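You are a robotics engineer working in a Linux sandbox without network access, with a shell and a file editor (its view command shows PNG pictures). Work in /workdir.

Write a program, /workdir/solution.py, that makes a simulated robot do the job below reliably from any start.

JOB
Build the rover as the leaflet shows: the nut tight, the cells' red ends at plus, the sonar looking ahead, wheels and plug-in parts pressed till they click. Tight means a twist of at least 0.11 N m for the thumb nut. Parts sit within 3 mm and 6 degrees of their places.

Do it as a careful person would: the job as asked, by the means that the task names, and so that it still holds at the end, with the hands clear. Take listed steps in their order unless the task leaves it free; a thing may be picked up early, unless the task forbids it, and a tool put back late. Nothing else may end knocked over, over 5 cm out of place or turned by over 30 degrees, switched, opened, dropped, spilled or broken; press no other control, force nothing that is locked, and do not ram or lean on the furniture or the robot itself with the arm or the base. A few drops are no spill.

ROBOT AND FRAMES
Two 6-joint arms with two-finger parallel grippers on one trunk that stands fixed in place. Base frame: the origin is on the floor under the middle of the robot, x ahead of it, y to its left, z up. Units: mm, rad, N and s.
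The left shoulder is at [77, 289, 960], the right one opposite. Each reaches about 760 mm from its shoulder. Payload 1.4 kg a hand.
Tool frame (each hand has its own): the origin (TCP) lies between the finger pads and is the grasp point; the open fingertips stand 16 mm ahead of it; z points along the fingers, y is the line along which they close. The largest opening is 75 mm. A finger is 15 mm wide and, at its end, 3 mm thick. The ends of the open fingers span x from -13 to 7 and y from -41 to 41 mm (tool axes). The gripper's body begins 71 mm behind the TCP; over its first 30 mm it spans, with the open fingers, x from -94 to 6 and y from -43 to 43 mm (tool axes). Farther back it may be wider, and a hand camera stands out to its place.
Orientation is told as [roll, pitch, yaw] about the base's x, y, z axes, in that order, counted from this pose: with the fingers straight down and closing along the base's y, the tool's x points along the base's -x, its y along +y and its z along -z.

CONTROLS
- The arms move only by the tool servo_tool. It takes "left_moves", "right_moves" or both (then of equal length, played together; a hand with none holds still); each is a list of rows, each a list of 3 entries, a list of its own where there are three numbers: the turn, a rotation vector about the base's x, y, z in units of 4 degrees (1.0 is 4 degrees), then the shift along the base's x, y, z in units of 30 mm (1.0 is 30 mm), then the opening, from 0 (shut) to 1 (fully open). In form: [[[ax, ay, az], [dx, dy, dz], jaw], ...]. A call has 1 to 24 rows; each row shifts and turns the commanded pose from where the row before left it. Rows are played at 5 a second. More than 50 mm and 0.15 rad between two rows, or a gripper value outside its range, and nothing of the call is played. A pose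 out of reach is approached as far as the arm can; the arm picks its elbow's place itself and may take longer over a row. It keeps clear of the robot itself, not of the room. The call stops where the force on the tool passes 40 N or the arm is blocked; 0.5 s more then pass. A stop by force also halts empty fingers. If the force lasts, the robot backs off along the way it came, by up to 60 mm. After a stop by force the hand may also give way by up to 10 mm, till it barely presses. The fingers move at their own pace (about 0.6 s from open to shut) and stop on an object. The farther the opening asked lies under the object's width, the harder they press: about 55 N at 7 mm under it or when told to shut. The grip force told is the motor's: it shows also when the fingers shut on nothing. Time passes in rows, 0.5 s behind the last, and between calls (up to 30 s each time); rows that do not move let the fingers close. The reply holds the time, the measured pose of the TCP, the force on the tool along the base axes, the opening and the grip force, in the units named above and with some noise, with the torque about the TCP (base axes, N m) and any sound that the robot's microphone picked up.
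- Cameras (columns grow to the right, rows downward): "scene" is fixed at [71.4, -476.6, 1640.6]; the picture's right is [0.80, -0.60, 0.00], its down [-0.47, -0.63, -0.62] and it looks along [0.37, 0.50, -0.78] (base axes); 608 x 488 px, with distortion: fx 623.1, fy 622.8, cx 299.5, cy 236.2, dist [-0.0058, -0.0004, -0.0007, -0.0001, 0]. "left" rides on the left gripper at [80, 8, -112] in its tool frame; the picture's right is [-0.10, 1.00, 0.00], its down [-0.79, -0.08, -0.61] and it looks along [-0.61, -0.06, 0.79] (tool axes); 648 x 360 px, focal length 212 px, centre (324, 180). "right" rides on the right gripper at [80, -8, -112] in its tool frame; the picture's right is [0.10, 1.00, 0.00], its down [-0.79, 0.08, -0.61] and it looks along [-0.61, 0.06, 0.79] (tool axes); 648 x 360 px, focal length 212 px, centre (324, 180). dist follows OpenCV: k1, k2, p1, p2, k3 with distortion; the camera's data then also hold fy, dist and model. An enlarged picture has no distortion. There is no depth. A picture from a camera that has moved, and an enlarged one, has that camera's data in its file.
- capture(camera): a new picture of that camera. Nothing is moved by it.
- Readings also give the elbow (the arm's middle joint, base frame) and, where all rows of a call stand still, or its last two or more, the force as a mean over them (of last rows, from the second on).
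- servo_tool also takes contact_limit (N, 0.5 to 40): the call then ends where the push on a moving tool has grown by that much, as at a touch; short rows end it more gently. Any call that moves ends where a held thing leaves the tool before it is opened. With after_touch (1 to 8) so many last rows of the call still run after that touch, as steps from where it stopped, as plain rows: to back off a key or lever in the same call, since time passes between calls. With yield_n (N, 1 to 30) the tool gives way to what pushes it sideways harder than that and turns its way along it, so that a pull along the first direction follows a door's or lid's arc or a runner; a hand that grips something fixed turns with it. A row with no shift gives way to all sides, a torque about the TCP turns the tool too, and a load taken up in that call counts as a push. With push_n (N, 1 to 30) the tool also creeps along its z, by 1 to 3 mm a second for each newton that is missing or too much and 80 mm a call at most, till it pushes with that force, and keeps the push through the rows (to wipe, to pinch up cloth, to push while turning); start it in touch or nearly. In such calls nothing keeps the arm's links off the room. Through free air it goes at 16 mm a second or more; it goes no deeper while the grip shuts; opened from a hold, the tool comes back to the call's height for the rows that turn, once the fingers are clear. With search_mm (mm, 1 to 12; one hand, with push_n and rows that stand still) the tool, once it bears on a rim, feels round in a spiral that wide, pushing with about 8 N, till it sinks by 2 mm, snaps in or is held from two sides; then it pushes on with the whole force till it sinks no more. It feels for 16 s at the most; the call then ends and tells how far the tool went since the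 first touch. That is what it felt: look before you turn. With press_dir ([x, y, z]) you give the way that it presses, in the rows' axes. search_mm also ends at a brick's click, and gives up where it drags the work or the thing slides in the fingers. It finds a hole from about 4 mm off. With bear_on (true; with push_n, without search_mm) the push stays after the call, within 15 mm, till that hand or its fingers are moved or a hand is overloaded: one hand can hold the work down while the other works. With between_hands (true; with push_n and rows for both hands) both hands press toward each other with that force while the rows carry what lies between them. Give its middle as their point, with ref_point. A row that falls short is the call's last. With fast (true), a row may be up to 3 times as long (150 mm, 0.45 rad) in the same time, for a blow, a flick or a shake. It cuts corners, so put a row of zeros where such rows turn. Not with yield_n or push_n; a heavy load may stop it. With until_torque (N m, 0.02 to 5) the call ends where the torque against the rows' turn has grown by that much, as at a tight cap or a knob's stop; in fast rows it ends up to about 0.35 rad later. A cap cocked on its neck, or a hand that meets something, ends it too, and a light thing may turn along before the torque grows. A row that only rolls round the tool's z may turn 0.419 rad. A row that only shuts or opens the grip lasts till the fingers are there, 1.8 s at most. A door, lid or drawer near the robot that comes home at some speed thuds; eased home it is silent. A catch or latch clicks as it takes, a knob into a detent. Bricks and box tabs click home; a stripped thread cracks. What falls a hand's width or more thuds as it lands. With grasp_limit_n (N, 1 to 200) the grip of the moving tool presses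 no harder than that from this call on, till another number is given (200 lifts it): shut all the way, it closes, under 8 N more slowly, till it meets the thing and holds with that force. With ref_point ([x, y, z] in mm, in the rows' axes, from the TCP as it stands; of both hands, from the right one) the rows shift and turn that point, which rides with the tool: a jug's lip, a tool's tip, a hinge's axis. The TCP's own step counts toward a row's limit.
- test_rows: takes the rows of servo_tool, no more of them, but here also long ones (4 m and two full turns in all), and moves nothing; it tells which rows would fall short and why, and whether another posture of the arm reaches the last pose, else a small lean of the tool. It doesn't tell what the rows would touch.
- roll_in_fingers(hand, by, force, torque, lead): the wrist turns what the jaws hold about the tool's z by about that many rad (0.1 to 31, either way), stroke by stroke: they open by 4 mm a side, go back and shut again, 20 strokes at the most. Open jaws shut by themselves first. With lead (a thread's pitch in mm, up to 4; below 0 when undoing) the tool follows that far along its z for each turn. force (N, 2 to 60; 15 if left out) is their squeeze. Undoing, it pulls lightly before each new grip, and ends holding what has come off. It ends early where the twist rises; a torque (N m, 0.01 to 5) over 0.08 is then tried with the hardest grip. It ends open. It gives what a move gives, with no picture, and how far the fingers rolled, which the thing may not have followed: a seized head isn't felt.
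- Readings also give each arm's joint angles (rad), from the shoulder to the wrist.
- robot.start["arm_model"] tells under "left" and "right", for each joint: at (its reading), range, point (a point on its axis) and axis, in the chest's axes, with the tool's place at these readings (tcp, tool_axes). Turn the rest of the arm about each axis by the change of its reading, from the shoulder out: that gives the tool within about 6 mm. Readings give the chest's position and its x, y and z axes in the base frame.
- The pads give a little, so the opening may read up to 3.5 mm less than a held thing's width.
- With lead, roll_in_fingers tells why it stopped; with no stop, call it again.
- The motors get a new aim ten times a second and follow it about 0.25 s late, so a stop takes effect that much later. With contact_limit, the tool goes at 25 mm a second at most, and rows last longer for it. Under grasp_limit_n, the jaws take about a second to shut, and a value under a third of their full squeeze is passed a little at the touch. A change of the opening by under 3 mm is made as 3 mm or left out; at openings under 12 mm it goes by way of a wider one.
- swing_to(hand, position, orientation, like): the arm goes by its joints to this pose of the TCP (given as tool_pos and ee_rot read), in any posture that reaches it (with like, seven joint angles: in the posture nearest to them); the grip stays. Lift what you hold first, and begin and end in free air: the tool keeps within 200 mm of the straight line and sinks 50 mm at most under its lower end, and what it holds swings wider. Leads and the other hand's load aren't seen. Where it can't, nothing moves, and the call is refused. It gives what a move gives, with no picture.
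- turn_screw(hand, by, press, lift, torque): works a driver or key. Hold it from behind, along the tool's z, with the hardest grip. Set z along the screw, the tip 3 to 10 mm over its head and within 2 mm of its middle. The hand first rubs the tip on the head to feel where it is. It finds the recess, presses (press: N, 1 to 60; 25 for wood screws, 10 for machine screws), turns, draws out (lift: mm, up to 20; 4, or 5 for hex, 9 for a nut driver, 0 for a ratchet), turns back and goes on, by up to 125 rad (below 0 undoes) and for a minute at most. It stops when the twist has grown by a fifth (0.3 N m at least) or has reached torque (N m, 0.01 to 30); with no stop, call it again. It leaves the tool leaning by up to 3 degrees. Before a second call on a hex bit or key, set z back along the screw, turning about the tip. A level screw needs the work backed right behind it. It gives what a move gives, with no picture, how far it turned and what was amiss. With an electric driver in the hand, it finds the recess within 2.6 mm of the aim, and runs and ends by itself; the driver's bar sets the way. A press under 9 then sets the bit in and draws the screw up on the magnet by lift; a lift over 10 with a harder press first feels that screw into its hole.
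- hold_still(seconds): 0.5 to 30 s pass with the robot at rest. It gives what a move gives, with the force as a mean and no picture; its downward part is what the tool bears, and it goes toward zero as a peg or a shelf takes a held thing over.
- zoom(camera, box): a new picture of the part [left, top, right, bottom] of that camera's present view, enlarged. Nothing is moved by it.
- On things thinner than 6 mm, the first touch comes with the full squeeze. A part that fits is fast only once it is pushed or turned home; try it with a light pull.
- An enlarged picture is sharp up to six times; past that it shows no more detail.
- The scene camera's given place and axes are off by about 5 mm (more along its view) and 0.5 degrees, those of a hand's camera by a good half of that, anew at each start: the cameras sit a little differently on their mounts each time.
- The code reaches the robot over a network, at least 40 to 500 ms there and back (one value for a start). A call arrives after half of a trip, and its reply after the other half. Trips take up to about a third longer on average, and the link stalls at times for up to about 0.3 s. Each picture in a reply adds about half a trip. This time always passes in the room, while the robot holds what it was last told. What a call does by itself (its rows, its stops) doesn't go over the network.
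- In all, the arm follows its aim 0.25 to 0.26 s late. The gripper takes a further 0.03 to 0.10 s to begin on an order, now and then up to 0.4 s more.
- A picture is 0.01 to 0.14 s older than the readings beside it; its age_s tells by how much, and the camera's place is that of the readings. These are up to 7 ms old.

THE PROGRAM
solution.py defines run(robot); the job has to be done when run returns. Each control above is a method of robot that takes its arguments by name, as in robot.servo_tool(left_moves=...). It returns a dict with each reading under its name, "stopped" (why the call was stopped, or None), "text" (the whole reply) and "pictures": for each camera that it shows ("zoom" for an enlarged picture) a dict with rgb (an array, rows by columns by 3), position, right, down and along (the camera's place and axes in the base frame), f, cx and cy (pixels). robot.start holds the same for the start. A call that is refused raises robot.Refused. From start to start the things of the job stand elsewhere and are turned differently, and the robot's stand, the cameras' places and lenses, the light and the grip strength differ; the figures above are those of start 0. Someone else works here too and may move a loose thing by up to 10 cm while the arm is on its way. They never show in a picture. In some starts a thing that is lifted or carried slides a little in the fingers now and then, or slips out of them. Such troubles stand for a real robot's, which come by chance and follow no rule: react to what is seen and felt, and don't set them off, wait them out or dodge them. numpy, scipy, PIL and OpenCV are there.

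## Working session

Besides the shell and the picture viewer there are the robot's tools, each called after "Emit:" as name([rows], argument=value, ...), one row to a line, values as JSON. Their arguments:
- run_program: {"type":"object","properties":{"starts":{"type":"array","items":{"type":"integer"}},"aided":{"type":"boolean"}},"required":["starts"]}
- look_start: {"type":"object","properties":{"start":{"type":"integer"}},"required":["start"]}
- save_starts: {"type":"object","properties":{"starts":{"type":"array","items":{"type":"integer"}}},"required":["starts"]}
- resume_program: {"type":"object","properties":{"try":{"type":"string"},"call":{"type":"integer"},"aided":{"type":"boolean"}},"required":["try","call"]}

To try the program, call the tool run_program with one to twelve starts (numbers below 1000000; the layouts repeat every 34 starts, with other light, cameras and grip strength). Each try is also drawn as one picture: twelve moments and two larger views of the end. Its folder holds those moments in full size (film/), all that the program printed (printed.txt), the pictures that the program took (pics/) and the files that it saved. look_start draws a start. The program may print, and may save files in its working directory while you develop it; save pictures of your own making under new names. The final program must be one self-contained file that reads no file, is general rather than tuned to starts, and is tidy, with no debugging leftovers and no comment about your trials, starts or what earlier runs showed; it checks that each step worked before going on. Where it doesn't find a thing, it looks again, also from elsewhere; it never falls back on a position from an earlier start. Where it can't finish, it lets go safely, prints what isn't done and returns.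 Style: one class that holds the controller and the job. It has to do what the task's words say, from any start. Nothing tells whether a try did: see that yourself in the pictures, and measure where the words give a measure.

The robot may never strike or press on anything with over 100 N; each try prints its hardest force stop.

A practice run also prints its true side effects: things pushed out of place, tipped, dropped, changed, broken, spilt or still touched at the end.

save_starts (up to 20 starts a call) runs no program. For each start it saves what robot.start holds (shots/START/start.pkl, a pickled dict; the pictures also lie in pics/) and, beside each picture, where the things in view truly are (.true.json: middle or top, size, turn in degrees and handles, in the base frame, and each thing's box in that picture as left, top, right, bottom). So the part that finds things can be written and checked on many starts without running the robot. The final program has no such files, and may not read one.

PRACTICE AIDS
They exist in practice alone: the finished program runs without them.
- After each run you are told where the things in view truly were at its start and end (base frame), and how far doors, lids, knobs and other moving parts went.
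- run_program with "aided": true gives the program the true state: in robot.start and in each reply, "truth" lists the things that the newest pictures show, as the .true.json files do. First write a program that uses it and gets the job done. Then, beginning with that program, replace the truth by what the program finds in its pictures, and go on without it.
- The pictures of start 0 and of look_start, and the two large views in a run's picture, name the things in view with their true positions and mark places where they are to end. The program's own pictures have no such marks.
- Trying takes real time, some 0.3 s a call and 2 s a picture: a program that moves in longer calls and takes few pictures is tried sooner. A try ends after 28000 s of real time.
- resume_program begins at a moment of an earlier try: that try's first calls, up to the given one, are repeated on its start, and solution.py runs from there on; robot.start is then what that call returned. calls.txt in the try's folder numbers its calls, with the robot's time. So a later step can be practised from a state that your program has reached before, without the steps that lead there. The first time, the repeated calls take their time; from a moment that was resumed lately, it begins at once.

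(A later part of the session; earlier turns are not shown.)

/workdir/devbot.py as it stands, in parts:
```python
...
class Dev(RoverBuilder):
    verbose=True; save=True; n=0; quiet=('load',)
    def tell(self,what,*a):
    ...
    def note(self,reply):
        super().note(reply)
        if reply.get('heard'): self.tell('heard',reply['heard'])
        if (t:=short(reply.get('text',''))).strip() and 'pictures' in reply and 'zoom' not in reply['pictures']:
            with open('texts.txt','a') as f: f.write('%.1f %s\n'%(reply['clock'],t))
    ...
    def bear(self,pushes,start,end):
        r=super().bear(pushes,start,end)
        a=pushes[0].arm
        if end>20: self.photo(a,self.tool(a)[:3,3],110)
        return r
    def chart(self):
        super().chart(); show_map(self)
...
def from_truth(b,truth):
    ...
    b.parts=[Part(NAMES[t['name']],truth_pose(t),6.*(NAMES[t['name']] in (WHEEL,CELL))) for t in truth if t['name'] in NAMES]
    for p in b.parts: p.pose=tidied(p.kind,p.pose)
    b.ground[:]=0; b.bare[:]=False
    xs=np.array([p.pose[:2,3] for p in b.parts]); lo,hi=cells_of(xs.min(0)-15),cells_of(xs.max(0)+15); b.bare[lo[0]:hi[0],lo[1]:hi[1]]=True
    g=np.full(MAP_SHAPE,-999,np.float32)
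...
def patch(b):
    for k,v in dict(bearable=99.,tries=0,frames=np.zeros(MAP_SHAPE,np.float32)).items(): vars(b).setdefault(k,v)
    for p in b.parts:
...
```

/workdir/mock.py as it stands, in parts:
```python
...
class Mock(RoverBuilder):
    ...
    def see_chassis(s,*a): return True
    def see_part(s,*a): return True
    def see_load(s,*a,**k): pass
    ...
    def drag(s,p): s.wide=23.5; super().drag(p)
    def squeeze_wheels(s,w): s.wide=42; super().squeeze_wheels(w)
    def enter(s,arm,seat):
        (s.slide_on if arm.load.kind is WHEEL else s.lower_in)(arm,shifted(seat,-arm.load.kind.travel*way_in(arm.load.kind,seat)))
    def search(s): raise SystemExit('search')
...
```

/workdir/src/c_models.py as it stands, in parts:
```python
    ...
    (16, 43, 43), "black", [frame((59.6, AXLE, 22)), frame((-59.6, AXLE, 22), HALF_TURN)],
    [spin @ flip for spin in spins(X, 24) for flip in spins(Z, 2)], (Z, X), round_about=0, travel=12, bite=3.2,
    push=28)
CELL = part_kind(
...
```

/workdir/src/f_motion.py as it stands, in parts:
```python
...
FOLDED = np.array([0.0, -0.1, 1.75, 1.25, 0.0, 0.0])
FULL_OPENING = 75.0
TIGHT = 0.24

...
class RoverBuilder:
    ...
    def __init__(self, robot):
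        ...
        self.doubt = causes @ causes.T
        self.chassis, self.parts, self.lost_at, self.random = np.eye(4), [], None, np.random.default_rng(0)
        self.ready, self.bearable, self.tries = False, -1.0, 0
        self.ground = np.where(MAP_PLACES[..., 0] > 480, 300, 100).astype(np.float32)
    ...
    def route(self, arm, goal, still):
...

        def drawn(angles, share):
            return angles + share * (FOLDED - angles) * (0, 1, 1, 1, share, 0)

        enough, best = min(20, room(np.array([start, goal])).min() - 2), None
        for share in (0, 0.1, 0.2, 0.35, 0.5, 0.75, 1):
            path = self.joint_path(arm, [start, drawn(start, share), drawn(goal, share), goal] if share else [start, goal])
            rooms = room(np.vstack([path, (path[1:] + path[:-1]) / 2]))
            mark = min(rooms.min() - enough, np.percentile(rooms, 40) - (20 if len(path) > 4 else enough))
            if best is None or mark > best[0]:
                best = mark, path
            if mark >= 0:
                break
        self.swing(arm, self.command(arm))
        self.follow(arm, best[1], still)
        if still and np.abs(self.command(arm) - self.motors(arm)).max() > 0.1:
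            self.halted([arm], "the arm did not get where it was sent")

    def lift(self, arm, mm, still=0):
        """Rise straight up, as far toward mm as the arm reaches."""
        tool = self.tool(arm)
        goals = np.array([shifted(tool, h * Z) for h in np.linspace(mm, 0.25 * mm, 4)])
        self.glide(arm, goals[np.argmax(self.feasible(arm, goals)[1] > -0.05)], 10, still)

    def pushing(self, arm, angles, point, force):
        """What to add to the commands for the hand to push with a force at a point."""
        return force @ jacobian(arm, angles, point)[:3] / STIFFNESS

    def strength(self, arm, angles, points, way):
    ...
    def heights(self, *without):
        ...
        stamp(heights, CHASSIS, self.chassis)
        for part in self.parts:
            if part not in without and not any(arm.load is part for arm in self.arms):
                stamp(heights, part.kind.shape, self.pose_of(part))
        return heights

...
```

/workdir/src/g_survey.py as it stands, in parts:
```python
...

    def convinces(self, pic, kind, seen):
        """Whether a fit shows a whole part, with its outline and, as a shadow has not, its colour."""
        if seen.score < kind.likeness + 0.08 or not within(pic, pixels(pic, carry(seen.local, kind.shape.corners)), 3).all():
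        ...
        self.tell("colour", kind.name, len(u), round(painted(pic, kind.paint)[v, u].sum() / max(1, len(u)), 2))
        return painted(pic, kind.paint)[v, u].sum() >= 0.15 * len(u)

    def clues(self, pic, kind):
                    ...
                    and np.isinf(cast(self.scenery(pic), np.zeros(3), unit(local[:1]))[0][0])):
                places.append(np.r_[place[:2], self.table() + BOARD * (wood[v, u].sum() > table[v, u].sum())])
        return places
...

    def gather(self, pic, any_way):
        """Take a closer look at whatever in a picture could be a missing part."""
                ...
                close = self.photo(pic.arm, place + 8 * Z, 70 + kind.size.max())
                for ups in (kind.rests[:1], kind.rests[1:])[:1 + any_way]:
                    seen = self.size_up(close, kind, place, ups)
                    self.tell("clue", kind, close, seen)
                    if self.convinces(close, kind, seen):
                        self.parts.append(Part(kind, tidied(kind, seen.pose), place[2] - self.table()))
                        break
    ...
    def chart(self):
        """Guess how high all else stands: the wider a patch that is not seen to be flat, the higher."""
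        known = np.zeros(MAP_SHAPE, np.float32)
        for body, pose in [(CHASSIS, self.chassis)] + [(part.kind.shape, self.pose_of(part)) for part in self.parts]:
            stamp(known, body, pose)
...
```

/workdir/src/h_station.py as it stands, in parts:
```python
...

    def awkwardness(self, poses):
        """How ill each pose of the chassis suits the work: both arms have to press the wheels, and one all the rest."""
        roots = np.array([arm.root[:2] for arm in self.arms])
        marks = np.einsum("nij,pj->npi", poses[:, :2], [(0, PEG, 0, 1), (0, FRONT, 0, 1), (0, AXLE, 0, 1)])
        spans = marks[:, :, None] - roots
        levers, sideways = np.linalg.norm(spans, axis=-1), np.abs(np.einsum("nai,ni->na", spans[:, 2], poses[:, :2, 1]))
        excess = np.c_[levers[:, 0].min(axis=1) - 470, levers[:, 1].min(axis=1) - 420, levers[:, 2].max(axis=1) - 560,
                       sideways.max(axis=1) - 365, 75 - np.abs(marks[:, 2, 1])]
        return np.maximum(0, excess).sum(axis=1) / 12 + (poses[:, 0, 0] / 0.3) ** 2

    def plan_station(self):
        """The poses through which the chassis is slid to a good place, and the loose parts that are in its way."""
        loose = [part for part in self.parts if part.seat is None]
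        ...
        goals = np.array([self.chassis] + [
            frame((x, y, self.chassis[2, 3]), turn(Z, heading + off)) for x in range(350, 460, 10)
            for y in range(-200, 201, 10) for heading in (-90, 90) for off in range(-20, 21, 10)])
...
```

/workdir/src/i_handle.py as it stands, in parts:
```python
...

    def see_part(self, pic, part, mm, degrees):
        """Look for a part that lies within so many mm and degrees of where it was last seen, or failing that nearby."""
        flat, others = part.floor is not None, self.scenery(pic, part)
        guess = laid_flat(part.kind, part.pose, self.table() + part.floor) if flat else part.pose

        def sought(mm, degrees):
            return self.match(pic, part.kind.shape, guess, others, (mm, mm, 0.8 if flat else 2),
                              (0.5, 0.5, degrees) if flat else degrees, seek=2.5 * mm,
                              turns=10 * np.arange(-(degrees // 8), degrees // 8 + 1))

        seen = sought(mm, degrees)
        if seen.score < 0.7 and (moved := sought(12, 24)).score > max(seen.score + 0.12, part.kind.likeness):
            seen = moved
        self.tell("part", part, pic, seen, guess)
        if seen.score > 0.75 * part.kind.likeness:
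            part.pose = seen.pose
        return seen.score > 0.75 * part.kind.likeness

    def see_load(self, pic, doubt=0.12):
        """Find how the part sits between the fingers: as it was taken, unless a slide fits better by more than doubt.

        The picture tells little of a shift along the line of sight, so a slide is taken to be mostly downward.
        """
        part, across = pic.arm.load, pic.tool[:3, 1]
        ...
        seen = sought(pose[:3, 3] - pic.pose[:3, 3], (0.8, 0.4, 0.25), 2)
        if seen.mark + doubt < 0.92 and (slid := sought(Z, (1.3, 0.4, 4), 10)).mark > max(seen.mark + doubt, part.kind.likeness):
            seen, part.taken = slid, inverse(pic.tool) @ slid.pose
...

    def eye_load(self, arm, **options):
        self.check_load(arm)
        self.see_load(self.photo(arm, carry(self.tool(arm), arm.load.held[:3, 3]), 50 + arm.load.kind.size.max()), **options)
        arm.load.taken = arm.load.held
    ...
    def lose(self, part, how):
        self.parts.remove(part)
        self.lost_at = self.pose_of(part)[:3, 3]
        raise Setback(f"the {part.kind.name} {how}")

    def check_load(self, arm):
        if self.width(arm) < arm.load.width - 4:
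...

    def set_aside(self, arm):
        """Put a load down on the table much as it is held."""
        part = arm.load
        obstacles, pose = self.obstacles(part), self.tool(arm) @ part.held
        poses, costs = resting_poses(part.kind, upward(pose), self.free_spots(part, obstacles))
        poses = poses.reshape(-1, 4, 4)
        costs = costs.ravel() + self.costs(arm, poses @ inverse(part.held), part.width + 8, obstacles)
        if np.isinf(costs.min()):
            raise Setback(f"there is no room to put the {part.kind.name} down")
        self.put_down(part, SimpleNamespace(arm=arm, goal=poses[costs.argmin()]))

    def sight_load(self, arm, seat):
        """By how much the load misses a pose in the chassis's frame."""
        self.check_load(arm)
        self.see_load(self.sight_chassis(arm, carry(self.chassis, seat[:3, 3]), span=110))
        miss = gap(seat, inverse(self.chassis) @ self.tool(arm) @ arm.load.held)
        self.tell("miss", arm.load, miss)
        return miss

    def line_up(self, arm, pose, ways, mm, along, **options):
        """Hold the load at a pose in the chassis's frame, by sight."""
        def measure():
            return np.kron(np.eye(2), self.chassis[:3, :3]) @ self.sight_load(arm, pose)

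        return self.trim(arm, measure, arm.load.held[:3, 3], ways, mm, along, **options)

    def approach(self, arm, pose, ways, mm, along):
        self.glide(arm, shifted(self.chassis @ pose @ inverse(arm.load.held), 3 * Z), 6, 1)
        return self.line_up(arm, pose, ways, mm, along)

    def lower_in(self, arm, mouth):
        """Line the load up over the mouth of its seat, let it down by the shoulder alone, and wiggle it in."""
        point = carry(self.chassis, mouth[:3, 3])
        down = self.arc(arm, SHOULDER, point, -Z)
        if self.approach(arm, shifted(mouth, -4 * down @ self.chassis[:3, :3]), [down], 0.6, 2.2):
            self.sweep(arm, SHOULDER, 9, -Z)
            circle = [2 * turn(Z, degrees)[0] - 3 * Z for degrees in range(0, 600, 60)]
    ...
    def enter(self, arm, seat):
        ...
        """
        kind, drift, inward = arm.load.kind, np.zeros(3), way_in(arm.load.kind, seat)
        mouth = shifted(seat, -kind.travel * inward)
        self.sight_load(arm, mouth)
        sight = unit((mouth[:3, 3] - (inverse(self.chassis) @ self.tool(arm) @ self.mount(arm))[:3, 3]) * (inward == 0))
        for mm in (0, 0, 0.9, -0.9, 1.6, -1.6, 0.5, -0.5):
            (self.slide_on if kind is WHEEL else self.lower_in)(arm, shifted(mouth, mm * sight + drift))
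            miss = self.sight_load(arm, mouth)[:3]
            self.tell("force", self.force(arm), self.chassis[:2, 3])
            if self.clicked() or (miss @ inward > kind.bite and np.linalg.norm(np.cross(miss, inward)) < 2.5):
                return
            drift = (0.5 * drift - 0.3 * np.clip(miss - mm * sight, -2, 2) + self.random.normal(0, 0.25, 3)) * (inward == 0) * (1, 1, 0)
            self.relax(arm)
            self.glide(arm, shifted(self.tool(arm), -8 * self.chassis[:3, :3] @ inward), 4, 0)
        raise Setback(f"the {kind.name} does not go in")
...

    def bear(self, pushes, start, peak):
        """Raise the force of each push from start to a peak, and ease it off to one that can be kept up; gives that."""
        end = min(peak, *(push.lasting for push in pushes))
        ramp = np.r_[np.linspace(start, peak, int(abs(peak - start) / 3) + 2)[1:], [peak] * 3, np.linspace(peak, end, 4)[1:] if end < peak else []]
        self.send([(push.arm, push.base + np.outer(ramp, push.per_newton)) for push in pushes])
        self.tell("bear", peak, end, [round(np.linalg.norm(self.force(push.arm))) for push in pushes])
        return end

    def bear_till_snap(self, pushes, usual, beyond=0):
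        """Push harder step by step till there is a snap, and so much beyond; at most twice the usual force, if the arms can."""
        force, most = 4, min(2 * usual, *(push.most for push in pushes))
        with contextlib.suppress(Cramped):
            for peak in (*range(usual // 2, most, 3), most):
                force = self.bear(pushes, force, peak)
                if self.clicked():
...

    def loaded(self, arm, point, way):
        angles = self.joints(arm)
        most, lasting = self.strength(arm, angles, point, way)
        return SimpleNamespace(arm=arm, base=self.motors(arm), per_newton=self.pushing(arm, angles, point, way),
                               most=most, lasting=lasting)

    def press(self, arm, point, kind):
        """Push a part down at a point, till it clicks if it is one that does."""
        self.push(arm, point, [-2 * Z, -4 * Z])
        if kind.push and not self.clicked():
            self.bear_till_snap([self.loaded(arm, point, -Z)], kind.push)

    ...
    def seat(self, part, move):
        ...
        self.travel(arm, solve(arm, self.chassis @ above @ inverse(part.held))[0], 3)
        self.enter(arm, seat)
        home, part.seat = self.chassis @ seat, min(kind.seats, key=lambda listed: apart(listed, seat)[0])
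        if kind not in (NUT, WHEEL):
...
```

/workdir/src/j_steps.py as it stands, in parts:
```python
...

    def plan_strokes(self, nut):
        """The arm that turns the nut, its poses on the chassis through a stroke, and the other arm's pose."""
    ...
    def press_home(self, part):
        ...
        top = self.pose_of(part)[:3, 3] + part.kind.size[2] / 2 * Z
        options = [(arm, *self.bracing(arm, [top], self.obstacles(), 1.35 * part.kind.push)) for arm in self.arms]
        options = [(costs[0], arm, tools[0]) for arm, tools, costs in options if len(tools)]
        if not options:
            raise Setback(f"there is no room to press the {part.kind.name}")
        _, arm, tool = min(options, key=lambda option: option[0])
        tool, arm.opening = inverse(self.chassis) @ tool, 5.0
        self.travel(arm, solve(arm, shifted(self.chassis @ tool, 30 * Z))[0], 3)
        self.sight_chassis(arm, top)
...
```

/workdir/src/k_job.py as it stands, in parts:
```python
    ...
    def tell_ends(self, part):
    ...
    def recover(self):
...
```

```bash
cd /workdir; cp -r src src_065; cat > /tmp/e.py <<'E'
from ed import *
# wheels have a right way round
sub('c_models.py','''    [spin @ flip for spin in spins(X, 24) for flip in spins(Z, 2)], (Z, X), round_about=0, travel=12, bite=3.2,
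    push=28)''','''    spins(X, 24), (Z, X, -X), round_about=0, travel=12, bite=3.2, push=28)''')
# station
func('h_station.py','awkwardness','''
    def awkwardness(self, poses):
        """How ill each pose of the chassis suits the work: both arms have to press the wheels, and one all the rest."""
        roots = np.array([arm.root[:2] for arm in self.arms])
        marks = np.einsum("nij,pj->pni", poses[:, :2], [(0, PEG, 0, 1), (0, FRONT, 0, 1), (0, AXLE, 0, 1)])
        spans, aside = marks[:, :, None] - roots, np.abs(marks[2, :, 1])
        peg, front, axle = np.linalg.norm(spans, axis=-1)
        sideways = np.abs(np.einsum("nai,ni->na", spans[2], poses[:, :2, 1]))
        excess = np.c_[peg.min(axis=1) - 485, front.min(axis=1) - 420, 255 - marks[1, :, 0], 2 * (axle.min(axis=1) - 448),
                       axle.max(axis=1) - 630, sideways.max(axis=1) - 390, 80 - aside, aside - 180]
        return np.maximum(0, excess).sum(axis=1) / 12 + (poses[:, 0, 0] / 0.3) ** 2
''')
sub('h_station.py','for x in range(350, 460, 10)','for x in range(360, 490, 10)')
# lift, route
func('f_motion.py','lift','''
    def lift(self, arm, mm, still=0):
        """Rise straight up, as far toward mm as the arm reaches; at full stretch, by the shoulder alone."""
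        goals = np.array([shifted(self.tool(arm), height * Z) for height in np.linspace(mm, 0.5 * mm, 3)])
        reached = self.feasible(arm, goals)[1] > -0.02
        if reached.any():
            self.glide(arm, goals[reached.argmax()], 10, still)
        else:
            self.sweep(arm, SHOULDER, mm, Z)
''')
sub('f_motion.py','''        def drawn(angles, share):
            return angles + share * (FOLDED - angles) * (0, 1, 1, 1, share, 0)

        enough, best = min(20, room(np.array([start, goal])).min() - 2), None
        for share in (0, 0.1, 0.2, 0.35, 0.5, 0.75, 1):
            path = self.joint_path(arm, [start, drawn(start, share), drawn(goal, share), goal] if share else [start, goal])
            rooms = room(np.vstack([path, (path[1:] + path[:-1]) / 2]))
            mark = min(rooms.min() - enough, np.percentile(rooms, 40) - (20 if len(path) > 4 else enough))
            if best is None or mark > best[0]:
                best = mark, path
            if mark >= 0:
                break
        self.swing(arm, self.command(arm))
        self.follow(arm, best[1], still)
''','''        def climb(angles):
            """The postures that lead straight up to where there is room to go sideways, with a pause at the top."""
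            steps, reach = self.feasible(arm, np.array([shifted(links(arm, angles)[0], mm * Z) for mm in range(0, 101, 20)]))
            steps = (steps - steps[0] + angles)[np.logical_and.accumulate(np.r_[True, reach[1:] > 0])]
            top = np.argmax(np.minimum(room(steps), 20))
            return steps[[*range(top + 1), *[top] * (top > 0)]]

        def drawn(angles, share):
            return angles + share * (FOLDED - angles) * (0, 1, 1, 1, share, 0)

        up, down = climb(start), climb(goal)[::-1]
        enough, best = min(20, room(np.array([up[-1], down[0]])).min() - 2), None
        for share in (0, 0.1, 0.2, 0.35, 0.5, 0.75, 1):
            path = self.joint_path(arm, [up[-1], *[drawn(up[-1], share), drawn(down[0], share)] * (share > 0), down[0]])
            rooms = room(np.vstack([path, (np.vstack([up[-1], path[:-1]]) + path) / 2]))
            mark = min(rooms.min() - enough, np.percentile(rooms, 40) - (20 if len(path) > 4 else enough))
            if best is None or mark > best[0]:
                best = mark, path
            if mark >= 0:
                break
        self.swing(arm, self.command(arm))
        self.follow(arm, np.vstack([up[1:], best[1], down]), still)
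''')
sub('f_motion.py','''self.lost_at, self.random = np.eye(4), [], None, np.random.default_rng(0)
        self.ready,''','''self.lost_at, self.lost_wheel = np.eye(4), [], None, np.eye(4)
        self.random = np.random.default_rng(0)
        self.ready,''')
# seeing parts
func('i_handle.py','see_part','''
    def see_part(self, pic, part, mm, degrees):
        """Look for a part that lies within so many mm and degrees of where it was last seen, or failing that nearby."""
        flat, others = part.floor is not None, self.scenery(pic, part)

        def sought(floor, mm, degrees):
            guess = laid_flat(part.kind, part.pose, self.table() + floor) if flat else part.pose
            seen = self.match(pic, part.kind.shape, guess, others, (mm, mm, 0.8 if flat else 2),
                              (0.5, 0.5, degrees) if flat else degrees, seek=2.5 * mm,
                              turns=10 * np.arange(-(degrees // 8), degrees // 8 + 1))
            seen.floor = floor
            return seen

        seen = sought(part.floor, mm, degrees)
        by_board = flat and grown(self.board.astype(np.uint8), 30)[cells_of(part.pose[:3, 3])]
        for floor in dict.fromkeys([part.floor] + [0.0, BOARD] * bool(by_board)):
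            if seen.score < 0.7 and (moved := sought(floor, 12, 24)).score > max(seen.score + 0.12, part.kind.likeness):
                seen = moved
        self.tell("part", part, pic, seen, part.pose)
        if seen.score > 0.75 * part.kind.likeness:
            part.pose, part.floor = seen.pose, seen.floor
        return seen.score > 0.75 * part.kind.likeness
''')
sub('i_handle.py','''            self.lose(part, "is not where it was")
        self.settle(arm, above(kind.depth''','''            self.lose(part, "is not where it was")
        if np.greater(apart(part.pose, move.start), (14, 15)).any():
            raise Setback(f"the {kind.name} has been moved")
        self.settle(arm, above(kind.depth''',
'''        self.lost_at = self.pose_of(part)[:3, 3]
''','''        self.lost_at = self.pose_of(part)[:3, 3]
        if part.kind is WHEEL:
            self.lost_wheel = self.pose_of(part)
''',
'''    def see_load(self, pic, doubt=0.12):
        """Find how the part sits between the fingers: as it was taken, unless a slide fits better by more than doubt.''',
'''    def see_load(self, pic):
        """Find how the part sits between the fingers: as it was taken, unless a slide fits clearly better.''',
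'''seen.mark + doubt < 0.92 and (slid := sought(Z, (1.3, 0.4, 4), 10)).mark > max(seen.mark + doubt, part.kind.likeness)''',
'''seen.mark < 0.8 and (slid := sought(Z, (1.3, 0.4, 4), 10)).mark > max(seen.mark + 0.12, part.kind.likeness)''',
'def eye_load(self, arm, **options):','def eye_load(self, arm):','50 + arm.load.kind.size.max()), **options)','50 + arm.load.kind.size.max()))')
func('i_handle.py','set_aside','''
    def set_aside(self, arm):
        """Put a load down on the table much as it is held; from a little higher if the fingers reach too far under it."""
        part = arm.load
        obstacles, pose = self.obstacles(part), self.tool(arm) @ part.held
        poses, spot_costs = resting_poses(part.kind, upward(pose), self.free_spots(part, obstacles))
        for mm in (0, 3, 6, 10):
            goals = frame(mm * Z) @ poses.reshape(-1, 4, 4)
            costs = spot_costs.ravel() + self.costs(arm, goals @ inverse(part.held), part.width + 8, obstacles)
            if np.isfinite(costs.min()):
                return self.put_down(part, SimpleNamespace(arm=arm, goal=goals[costs.argmin()]))
        raise Setback(f"there is no room to put the {part.kind.name} down")

    def draw_near(self, part):
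        """Slide a part that cannot be taken where it lies to a handier place, under the tips of the shut fingers."""
        height = (part.kind.shape.corners @ upward(part.pose)).max() * Z
        arm, tool = self.fingertips_on(part, part.pose[:3, 3] + height, 8)
        self.travel(arm, solve(arm, shifted(tool, 25 * Z))[0], 3)
        if not self.see_part(self.photo(arm, part.pose[:3, 3], 90), part, 4, 8):
            self.lose(part, "is not where it was")
        top, ways = part.pose[:3, 3] + height, np.array([turn(Z, degrees)[0] for degrees in range(0, 360, 15)])
        lanes = top + np.linspace(20, 70, 6)[:, None, None] * ways
        crowding = grown(self.heights(part) - np.float32(self.table()), part.kind.size.max() / 2)[cells_of(lanes)]
        costs = (np.abs(np.linalg.norm((lanes[-1] - arm.root)[:, :2], axis=1) - 380) + 3 * np.minimum(crowding, 15).sum(axis=0)
                 + 100 * ~self.bare[cells_of(lanes[-1])])
        way = 70 * ways[costs.argmin()]
        self.settle(arm, shifted(tool, top - carry(tool, TIP) + 4 * Z), 2, 2)
        self.sweep(arm, SHOULDER, 7, -Z)
        commands = np.array(self.commands(arm, self.straight(arm, shifted(self.tool(arm), way), 5)))
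        self.send([(arm, commands + self.pushing(arm, self.joints(arm), top, -4 * Z))], 2)
        self.relax(arm)
        self.lift(arm, 30, 2)
        part.pose = shifted(part.pose, way)
        if not self.see_part(self.photo(arm, part.pose[:3, 3], 120), part, 8, 16):
            self.lose(part, "is not where it was slid")
''')
func('i_handle.py','slide_on','''
    def stand_wheel(self, arm):
        """Let the wheel stand free on the table, which is at its shaft's level, and take it again just as it stands."""
        wheel, level = arm.load, WHEEL.seats[0][2, 3]
        self.grip(arm, wheel.width + 5)
        self.grip(arm, 0)
        self.check_load(arm)
        pic = self.sight_chassis(arm, carry(self.tool(arm), wheel.held[:3, 3]), span=110)
        guess = pic.tool @ wheel.held
        guess[2, 3] = self.chassis[2, 3] + level
        seen = self.match(pic, WHEEL.shape, guess, self.scenery(pic, wheel), (2, 2, 0.2), 2, seek=6)
        self.tell("stood", round(seen.score, 2), np.round(gap(pic.tool @ wheel.held, seen.pose) * (1, 1, 1, 57, 57, 57), 1))
        if seen.score > WHEEL.likeness:
            wheel.taken = wheel.held = inverse(pic.tool) @ seen.pose

    def slide_on(self, arm, seat):
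        """Stand a wheel on the table before its shaft, line it up by the wrist, and sweep it on by the arm's first joint."""
        inward, axes = way_in(WHEEL, seat), self.chassis[:3, :3]
        mouth, side = shifted(seat, -WHEEL.travel * inward), np.cross(Z, inward)
        point = carry(self.chassis, mouth[:3, 3])
        down, across = self.arc(arm, SHOULDER, point, -Z), self.arc(arm, HEADING, point, axes @ inward)
        start, headway = shifted(mouth, 0.7 * inward + 0.1 * Z - 10 * across @ axes), across @ axes @ inward
        self.sight_load(arm, mouth)
        for aims in ((0, 0, 0.8, -0.8), (0, 0.6, -0.6, 1.3, -1.3)):
            self.approach(arm, shifted(start, -4 * down @ axes), [down, across], 1.2, 2.5)
            self.sweep(arm, SHOULDER, self.sight_load(arm, mouth)[2] + 3, -Z)
            self.stand_wheel(arm)
            for aim in aims:
                self.line_up(arm, shifted(start, aim * side), [across], 0.3, 7, tries=6, wrist_only=True)
                miss = self.sight_load(arm, mouth)[:3]
                for _ in range(3):
                    if miss @ inward < -0.5:
                        self.sweep(arm, HEADING, 4 - miss @ inward / headway, across)
                    else:
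                        self.push(arm, point, [axes @ (1.5 * inward + np.cos(a) * side + np.sin(a) * Z) for a in range(10)] + [axes @ inward])
                    miss = self.sight_load(arm, mouth)[:3]
                    if miss @ inward > 1.4:
                        self.glide(arm, shifted(self.tool(arm), (12.5 - miss @ inward) * axes @ inward), 2)
                        miss = self.sight_load(arm, mouth)[:3]
                    if miss @ inward > 1.4 or (miss @ inward > -1 and np.linalg.norm(np.cross(miss, inward)) > 1.5):
                        break
                self.tell("force", self.force(arm), self.chassis[:2, 3])
                if miss @ inward > WHEEL.bite and np.linalg.norm(np.cross(miss, inward)) < 2.5:
                    return
                self.relax(arm)
                self.sweep(arm, HEADING, 9 + max(0, miss @ inward) / headway, -across)
        raise Setback("the wheel does not go on")
''')
sub('i_handle.py','''        kind, drift, inward = arm.load.kind, np.zeros(3), way_in(arm.load.kind, seat)
        mouth = shifted(seat, -kind.travel * inward)
''','''        kind, drift, level = arm.load.kind, np.zeros(3), X + Y
        mouth = shifted(seat, kind.travel * Z)
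''','''[:3, 3]) * (inward == 0))
        for mm''','''[:3, 3]) * level)
        for mm''','''            (self.slide_on if kind is WHEEL else self.lower_in)(arm, shifted(mouth, mm * sight + drift))''',
'''            self.lower_in(arm, shifted(mouth, mm * sight + drift))''',
'''(miss @ inward > kind.bite and np.linalg.norm(np.cross(miss, inward)) < 2.5):
                return
            drift''','''(-miss[2] > kind.bite and np.linalg.norm(miss[:2]) < 2.5):
                return
            drift''',''' * (inward == 0) * (1, 1, 0)''',' * level','''-8 * self.chassis[:3, :3] @ inward), 4, 0)''','''8 * Z), 4, 0)''',
'''        self.enter(arm, seat)
''','''        (self.slide_on if kind is WHEEL else self.enter)(arm, seat)
''')
func('i_handle.py','bear','''
    def bear(self, pushes, start, peak):
        """Raise the force of each push from start to a peak, and ease it off to one that can be kept up; gives that.

        At the peak the hands sway, so that a part which is jammed against a wall of its seat comes free.
        """
        end = min(peak, *(push.lasting for push in pushes))
        rise, fall = np.linspace(start, peak, int(abs(peak - start) / 4) + 2)[1:], np.linspace(peak, end, 4)[1:] if end < peak else []
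        forces, sways = np.r_[rise, [peak] * len(SWAYS), fall], np.pad(SWAYS, ((len(rise), len(fall)), (0, 0)))
        self.send([(push.arm, push.base + np.clip(forces[:, None] * (push.per_newton + sways @ push.sway), -LEADS, LEADS))
                   for push in pushes])
        self.tell("bear", peak, end, [round(np.linalg.norm(self.force(push.arm))) for push in pushes])
        return end
''')
func('i_handle.py','bear_till_snap','''
    def bear_till(self, done, pushes, usual):
        """Push harder step by step till it is done; at most twice the usual force, if the arms can."""
        force, most = 4, min(2 * usual, *(push.most for push in pushes))
        with contextlib.suppress(Cramped):
            for peak in (*range(usual // 2, most, 4), most, most):
                if not done():
                    force = self.bear(pushes, force, peak)
''')
func('i_handle.py','loaded','''
    def loaded(self, arm, point, way):
        """What it takes for a hand to push at a point. If that is downward, it can also sway sideways and twist."""
        angles = self.joints(arm)
        most, lasting = self.strength(arm, angles, point, way)
        return SimpleNamespace(arm=arm, base=self.motors(arm), per_newton=self.pushing(arm, angles, point, way), most=most,
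                               lasting=lasting, sway=-way[2] * jacobian(arm, angles, point)[[0, 1, 5]] / STIFFNESS)
''')
sub('i_handle.py','''        if kind.push and not self.clicked():
            self.bear_till_snap([self.loaded(arm, point, -Z)], kind.push)''','''        if kind.push:
            self.bear_till(self.clicked, [self.loaded(arm, point, -Z)], kind.push)''')
sub('f_motion.py','''FULL_OPENING = 75.0
''','''# Row by row, the sideways force (N) and the twist (N mm) that go with each newton of a downward push.
SWAYS = np.array([(size * np.cos(k), size * np.sin(k), 8 * np.sin(0.7 * k))
                  for k, size in enumerate((0, 0.07, 0.13, 0.13, 0.13, 0.13, 0.13, 0.13, 0.09, 0.05))] + [(0, 0, 0)])
FULL_OPENING = 75.0
''')
# squeeze
sub('j_steps.py','''    def plan_strokes(self, nut):''','''    def fingertips_on(self, part, point, force):
        """The arm, and its tool's pose, that best presses on a point of a part with shut fingers."""
        options = [(arm, *self.bracing(arm, [point], self.obstacles(), force)) for arm in self.arms]
        options = [(costs[0], arm, tools[0]) for arm, tools, costs in options if len(tools)]
        if not options:
            raise Setback(f"there is no room to press on the {part.kind.name}")
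        _, arm, tool = min(options, key=lambda option: option[0])
        arm.opening = 5.0
        return arm, tool

    def plan_strokes(self, nut):''',
'''        options = [(arm, *self.bracing(arm, [top], self.obstacles(), 1.35 * part.kind.push)) for arm in self.arms]
        options = [(costs[0], arm, tools[0]) for arm, tools, costs in options if len(tools)]
        if not options:
            raise Setback(f"there is no room to press the {part.kind.name}")
        _, arm, tool = min(options, key=lambda option: option[0])
        tool, arm.opening = inverse(self.chassis) @ tool, 5.0
''','''        arm, tool = self.fingertips_on(part, top, 1.35 * part.kind.push)
        tool = inverse(self.chassis) @ tool
''')
func('j_steps.py','squeeze_wheels','''
    def grip_wheels(self, grips):
        """Bring the hands to the wheels from outside, and shut them; gives whether each has got hold of one."""
        def beside(wheel, hold, mm, up=0):
            return shifted(self.pose_of(wheel) @ frame((wheel.proud + mm) * X) @ hold, up * Z)

        self.route(self.arms[1], self.arms[1].home, 0)
        for arm, wheel, hold in grips:
            arm.opening = 58.0
            self.route(arm, solve(arm, beside(wheel, hold, 26, 40))[0], 3)
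            self.settle(arm, beside(wheel, hold, 22), 2, 2)
            self.see_chassis(self.photo(arm, self.pose_of(wheel)[:3, 3], 170), 4, 1)
            self.glide(arm, beside(wheel, hold, 0, 1), 5)
            self.settle(arm, beside(wheel, hold, 0), 1.5, 2)
        for arm in self.arms:
            arm.opening = 0.0
        self.send([(arm, []) for arm in self.arms], 6, grasp_limit_n=200)
        self.tell("gripped", [self.width(arm) for arm in self.arms])
        return all(abs(self.width(arm) - 42) < 2.5 for arm in self.arms)

    def wheel_pushes(self, grips):
        return [self.loaded(arm, self.pose_of(wheel)[:3, 3], -self.pose_of(wheel)[:3, 0]) for arm, wheel, _ in grips]

    def pull_wheels(self, grips):
        """Pull lightly on both wheels; gives whether they hold. One that comes off stays in its hand.

        A wheel does not click the wrong way round, so it is then taken to face the other way, unless it was not pressed enough.
        """
        def span():
            return apart(*(self.tool(arm) for arm in self.arms))[0]

        before, pops = span(), self.heard.count("pop")
        self.bear(self.wheel_pushes(grips), 0, -10)
        self.relax(*self.arms)
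        self.tell("pulled", round(span() - before, 1))
        if span() < before + 7:
            return True
        self.sight_chassis(self.arms[0], carry(self.chassis, AXLE * Y), 12, 3, 200)
        outs = [(inverse(self.pose_of(wheel)) @ self.tool(arm) @ inverse(hold))[0, 3] for arm, wheel, hold in grips]
        arm, wheel, hold = grips[np.argmax(outs)]
        wrong_way = self.heard.count("pop") == pops and (self.tries or not wheel.ends_told)
        wheel.taken = wheel.held = inverse(hold) @ frame(axes=turn(Z, 180 if wrong_way else 0))
        arm.load, wheel.seat, wheel.width, wheel.has_clicked = wheel, None, self.width(arm), False
        return False

    def squeeze_wheels(self, wheels):
        """Take a wheel in each hand and press till both have clicked, each hand holding against the other."""
        self.see_wheels(wheels)
        grips, clicked_before, fast = self.plan_squeeze(wheels), any(wheel.has_clicked for wheel in wheels), False
        outward = [self.pose_of(wheel)[:3, 0] for _, wheel, _ in grips]

        def clicks():
            return clicked_before + self.heard.count("snap") - self.heard.count("pop")

        if self.grip_wheels(grips):
            self.bear_till(lambda: clicks() > 1, self.wheel_pushes(grips), WHEEL.push)
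            for _ in range(2):
                self.relax(*self.arms)
            fast = clicks() > 1 or self.pull_wheels(grips)
            for wheel in wheels:
                wheel.has_clicked = wheel.seat is not None and (fast or clicks() > 0)
        for arm in self.arms:
            arm.opening = 0.0 if arm.load else 58.0
        self.send([(arm, []) for arm in self.arms], 4)
        self.together([self.straight(arm, shifted(self.tool(arm), 25 * way + 10 * Z), 6) for arm, way in zip(self.arms, outward)])
        for arm in self.arms:
            self.lift(arm, 50)
        if not fast:
            raise Setback("a wheel is not pressed home")
        self.see_wheels(wheels)
        for wheel in wheels:
            wheel.fast = True
''')
# survey
sub('g_survey.py','''        return painted(pic, kind.paint)[v, u].sum() >= 0.15 * len(u)''','''        return painted(pic, kind.paint)[v, u].sum() >= share * len(u)''',
'''    def convinces(self, pic, kind, seen):
        """Whether a fit shows a whole part, with its outline and, as a shadow has not, its colour."""''',
'''    def convinces(self, pic, kind, seen, share=0.15):
        """Whether a fit shows a whole part, with its outline and, as a shadow has not, a share of its colour."""''',
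'''BOARD * (wood[v, u].sum() > table[v, u].sum())])''','''BOARD * (wood[v, u].sum() > table[v, u].sum() / (1 + 2 * (kind is CELL)))])''',
'''                for ups in (kind.rests[:1], kind.rests[1:])[:1 + any_way]:
                    seen = self.size_up(close, kind, place, ups)
''','''                for ups, leaning in ((kind.rests[:1], False), (kind.rests[1:], False), (kind.rests[:2], True))[:1 + 2 * any_way]:
                    seen = self.size_up(close, kind, place, ups, leaning)
''','''                    if self.convinces(close, kind, seen):
                        self.parts.append(Part(kind, tidied(kind, seen.pose), place[2] - self.table()))''',
'''                    if self.convinces(close, kind, seen, 0.5 if leaning else 0.15):
                        self.add_part(kind, seen.pose, None if leaning else place[2] - self.table())''',
'''                    if self.convinces(close, kind, seen):
                        self.parts.append(Part(kind, tidied(kind, seen.pose)))''','''                    if self.convinces(close, kind, seen, 0.55):
                        self.add_part(kind, seen.pose, None)''',
'''    def gather(self, pic, any_way):''','''    def add_part(self, kind, pose, floor):
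        """Note a part that is found. A wheel's faces look the same, so a lost one is taken to have turned or tipped the least."""
        axis, moved = self.lost_wheel[:3, 0], (pose - self.lost_wheel)[:3, 3]
        if kind is WHEEL and pose[:3, 0] @ (axis - Z * np.tanh(moved @ axis / 10)) < 0:
            pose = pose @ frame(axes=HALF_TURN)
        self.parts.append(Part(kind, tidied(kind, pose), floor))

    def note_rest(self):
        """Wheels stand in frames beside the cells, with the face that belongs outward toward the cells' red ends."""
        wheels, cells = ([part for part in self.parts if part.kind is kind and part.seat is None] for kind in (WHEEL, CELL))
        for wheel, cell in itertools.product(wheels, cells):
            along = wheel.pose[:3, 0] @ cell.pose[:3, 0]
            if abs(along) > 0.9 and apart(wheel.pose, cell.pose)[0] < 105 and not wheel.ends_told:
                wheel.pose = laid_flat(WHEEL, wheel.pose @ frame(axes=turn(Z, 180 * (along < 0))), self.table() + BOARD)
                wheel.floor, wheel.ends_told = BOARD, True
                stamp(self.frames, WHEEL_FRAME, frame((*wheel.pose[:2, 3], BOARD), wheel.pose[:3, :3]))

    def gather(self, pic, any_way):''',
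'''        known = np.zeros(MAP_SHAPE, np.float32)
        for body''','''        self.note_rest()
        known = np.zeros(MAP_SHAPE, np.float32)
        for body''',
'''        for part in self.parts:
            if part.kind is WHEEL and part.floor == BOARD and part.seat is None:
                stamp(self.frames, WHEEL_FRAME, frame((*part.pose[:2, 3], BOARD), part.pose[:3, :3]))
''','')
# job
sub('k_job.py','''            if not (move := self.plan(part, seats)):
                self.lose(part, "cannot be taken as it was seen to lie")
''','''            if not (move := self.plan(part, seats)):
                if not self.tries or part.floor != 0:
                    self.lose(part, "cannot be taken as it was seen to lie")
                self.draw_near(part)
                continue
''','''                self.lift(arm, 45)
        for arm in self.arms:
            if arm.load:''','''                try:
                    self.lift(arm, 45)
                except Cramped:
                    self.free(arm)
        for arm in self.arms:
            if arm.load:''')
E
PYTHONPATH=. python3 /tmp/e.py && python3 build.py && python3 chk.py; cat mock.py | head -50; grep -n "def apart" -A4 src/a_geom.py; grep -n "def truth_pose" -A14 t8.py
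```

```text
unused blobs count
unused tell args
never used RoverBuilder
never used __init__
never used build
"""blind dry run: catches plain Python errors in the motion code"""
from devbot import *
import sys,os
class Bot:
    Refused=KeyError
    def __init__(s): s.start=pickle.load(open('/workdir/shots/0/start.pkl','rb')); s.n=0; s.t=0; s.snap=False
    def reply(s):
        r=dict(s.b.reading); r.pop('pictures',0); s.t+=1; r.update(clock=s.t,stopped=None,text='',heard='snap' if s.snap else ''); s.snap=False
        for a in s.b.arms:
            q=s.b.command(a)-np.where(a.trend>0,FRICTION[1],FRICTION[0]) if not s.b.stiff else s.b.motors(a); full=np.zeros(7); full[JOINTS]=(q-a.zero)/a.signs; r[a.side+'_joint angles']=full
            r[a.side+'_width']=a.opening if a.opening>0 else s.b.wide; r[a.side+'_moment']=[0,0,0.3]
        return r
    def servo_tool(s,**k):
        assert all(len(v)<=24 for n,v in k.items() if n.endswith('moves')); return s.reply()
    def swing_to(s,**k): return s.reply()
    def test_rows(s,**k): s.n+=1; print('test_rows',sys._getframe(2).f_code.co_name,sys._getframe(3).f_code.co_name); return {'text':'every row is in reach'}
class Mock(RoverBuilder):
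    wide=0; stiff=False
    def photo(s,*a): return None
    def sight_chassis(s,*a,**k): return None
    def see_chassis(s,*a): return True
    def see_part(s,*a): return True
    def see_load(s,*a,**k): pass
    def inspect(s,p,*a): p.proud=0
    def nut_is_down(s,*a): return True
    def tell_ends(s,p): p.ends_told=True
    def take(s,p,m): s.wide=m.hold.width-1; super().take(p,m)
    def drag(s,p): s.wide=23.5; super().drag(p)
    def squeeze_wheels(s,w): s.wide=42; super().squeeze_wheels(w)
    def enter(s,arm,seat):
        (s.slide_on if arm.load.kind is WHEEL else s.lower_in)(arm,shifted(seat,-arm.load.kind.travel*way_in(arm.load.kind,seat)))
    def search(s): raise SystemExit('search')
    def bear(s,pushes,a,peak):
        s.stiff=True; s.robot.snap=peak>22; r=super().bear(pushes,a,peak); s.stiff=False; return r
    def push(s,*a): s.stiff=True; super().push(*a); s.stiff=False
    def tell(s,w,*a):
        if w in('step','station'): print(s.reading['clock'],w,*a)
for n in map(int,sys.argv[1:]):
    r=Bot(); b=r.b=Mock(r); from_truth(b,all_truth(n)); b.bare[cells_of(np.array([250,0]))[0]:cells_of(np.array([720,0]))[0],150:650]=True; b.bare&=b.ground<1; b.ready=True
    b.build()
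64:def apart(a, b):
65-    """Distance in mm and angle in degrees between two poses."""
66-    step = gap(a, b)
67-    return np.linalg.norm(step[:3]), np.degrees(np.linalg.norm(step[3:]))
68-
5:def truth_pose(t):
6-    k=NAMES[t['name']]; R=turn(Z,t['yaw'])
7-    if k in(SENSOR,SONAR,LAMP): R=R@turn(X,90)
8-    if k in (MOTOR,WHEEL): R=R@turn(Z,-90) 
9-    mid=(k.shape.corners.max(0)+k.shape.corners.min(0))/2
10-    return frame(np.array(t['centre'])-R@mid,R)
11-if __name__=='__main__':
12-  import dev
13-  for s in (13,):
14-    L=pickle.load(open(f'runs/008_start{s}/log.pkl','rb')); out=pickle.load(open('tmp/parts.pkl','rb'))
15-    for n in NAMES:
16-        E=[e for e in L if e['kind']==n]
17-        for e,(p,T) in zip(E,out[n][1]):
18-            W=p.pose@T; print(n,e['truth']['yaw'],e['truth']['tilt'],[round(np.degrees(np.arctan2(W[1,k],W[0,k]))) if abs(W[2,k])<.7 else 'up' for k in range(3)])
```

```bash
cd /workdir; python3 - <<'E'
import re
s=open('mock.py').read()
s=s.replace('''    def enter(s,arm,seat):
        (s.slide_on if arm.load.kind is WHEEL else s.lower_in)(arm,shifted(seat,-arm.load.kind.travel*way_in(arm.load.kind,seat)))
''','''    def enter(s,arm,seat): s.lower_in(arm,shifted(seat,arm.load.kind.travel*Z))
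    def match(s,pic,body,guess,*a,**k): return SimpleNamespace(score=0,pose=guess)
''').replace("def sight_chassis(s,*a,**k): return None","def sight_chassis(s,arm,*a,**k): return SimpleNamespace(tool=s.tool(arm))\n    def scenery(s,*a): return []")
open('mock.py','w').write(s)
s=open('devbot.py').read()
s=s.replace("    for p in b.parts: p.pose=tidied(p.kind,p.pose)\n","    for p in b.parts: p.pose=tidied(p.kind,p.pose)\n    b.note_rest()\n")
s=s.replace('''        r=super().bear(pushes,start,end)
        a=pushes[0].arm
        if end>20: self.photo(a,self.tool(a)[:3,3],110)
        return r
''','''        if self.ab and len(pushes)==1:
            start=super().bear([SimpleNamespace(**{**vars(pushes[0]),'sway':np.zeros((3,6))})],start,end)
            if self.clicked(): self.tell('PLAIN',end); return start
        r=super().bear(pushes,start,end)
        if self.clicked() and len(pushes)==1: self.tell('SWAY',end)
        return r
''').replace("verbose=True;","ab=True; cap=2900; verbose=True;")
s=s.replace('''        super().note(reply)
''','''        super().note(reply)
        if reply['clock']>self.cap: raise TimeoutError('cap')
''')
s=s.replace("dict(bearable=99.,","dict(lost_wheel=np.eye(4),bearable=99.,")
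open('devbot.py','w').write(s)
E
export OMP_NUM_THREADS=1; cd tmp; rm -f log.txt; cd ..; (timeout 500 python3 mock.py 1 > tmp/a.txt 2>&1 & timeout 550 python3 t14.py 0 1 2 3 4 5 6 7 8 9 10 11 > tmp/b.txt 2>&1; wait); tail -32 tmp/a.txt; cat tmp/b.txt
```

```text
0.0 step bring the chassis within reach
0.0 station [380.  80.] -89.99999999999999 ['motor clamp', 'sonar']
Traceback (most recent call last):
  File "/workdir/mock.py", line 41, in <module>
    b.build()
    ~~~~~~~^^
  File "/workdir/lib.py", line 2417, in build
    call()
    ~~~~^^
  File "/workdir/lib.py", line 1714, in station
    self.take(part, move)
    ~~~~~~~~~^^^^^^^^^^^^
  File "/workdir/mock.py", line 28, in take
    def take(s,p,m): s.wide=m.hold.width-1; super().take(p,m)
                                            ~~~~~~~~~~~~^^^^^
  File "/workdir/lib.py", line 1779, in take
    self.travel(arm, solve(arm, above(30))[0], 3)
    ~~~~~~~~~~~^^^^^^^^^^^^^^^^^^^^^^^^^^^^^^^^^^
  File "/workdir/lib.py", line 1055, in travel
    self.route(other, other.home, 0)
    ~~~~~~~~~~^^^^^^^^^^^^^^^^^^^^^^
  File "/workdir/lib.py", line 1083, in route
    up, down = climb(start), climb(goal)[::-1]
               ~~~~~^^^^^^^
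  File "/workdir/lib.py", line 1078, in climb
    return steps[[*range(top + 1), *[top] * (top > 0)]]
                                    ~~~~~~^~~~~~~~~~~
TypeError: can't multiply sequence by non-int of type 'numpy.bool'
0 [380.  90.] -89 -otor -adio drag l 18/18 tor:r18 [16 37] eel:ll eel:ll<31> [36, 36] ler:r<30> dio:r<33> sor:rrl sor:rl amp:rl<30> nar:rrl12 12s
1 [380.  80.] -89 -lamp -onar drag l 10/10 tor:r12 [16 36] eel:l<30> [36, 36] ler:r<30> dio:r<34> sor:rll sor:lrl amp:ll<30> nar:rl12 9s
2 [380.  90.] -89 drag l 17/17 tor:r18 [16 37] eel:l<31> [36, 36] ler:rl dio:r<33> sor:rll sor:rl amp:rll<30> nar:rl12 9s
3 [380. 180.] 89 drag l 18/18 tor:ll nut:ll [16 63] eel:l24 eel:ll [43, 31] ell:l12 ell:l24 dio:rl sor:rl<34> sor:rll<32> amp:rrl nar:rl<33> 12s
4 [380.  80.] -89 -cell -cell drag l 11/11 tor:r12 amp:l12 nut:ll [16 36] eel:l<30> [36, 36] ell:r<30> dio:r<34> sor:rll sor:ll amp:FAIL(9s) nar:rl12 15s
5 [380.  80.] -89 -cell -ller drag r 38/38 tor:rr12 nut:ll [16 36] eel:l<30> [36, 36] ler:r<31> dio:r<34> sor:rrr sor:rl amp:rl<30> nar:rl12 8s
6 [380. -80.] -89 -nsor -ller -adio drag r 10/10 amp:lr nut:lr [16 36] eel:lr eel:lr<30> [36, 36] ell:l<30> ell:l<28> sor:rl sor:rlr amp:rr<30> nar:rr12 11s
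7 [380.  90.] -89 drag l 8/8 tor:r18 [16 37] eel:l<31> [36, 36] ler:r<30> dio:r<33> sor:rll sor:lll amp:ll<30> nar:rll12 8s
8 [380. -80.] -89 -nsor drag l 9/9 tor:r12 tor:r18 amp:l18 nut:lr [16 36] eel:lr eel:lr<30> [36, 36] ell:l<30> ell:l<28> ler:r18 sor:rr sor:rlr amp:rlr<30> nar:rr12 11s
9 [ 388. -113.] -89 -onar drag r 1/1 [16 41] eel:lr eel:lr<31> [35, 35] ell:l12<28> ell:l18<26> sor:rlr sor:rlr amp:rlr<30> nar:rr12 13s
10 [380.  90.] -89 drag l 4/4 amp:ll [16 37] eel:l<31> [36, 36] ler:r18<30> dio:r<33> sor:ll sor:lll amp:rl<30> nar:rl12 8s
11 [380.  90.] -89 -nsor drag l 6/6 amp:ll nut:ll [16 37] eel:l<31> [36, 36] ler:r<30> dio:r<33> sor:rrr sor:rl amp:rrl<30> nar:rl12 13s
```

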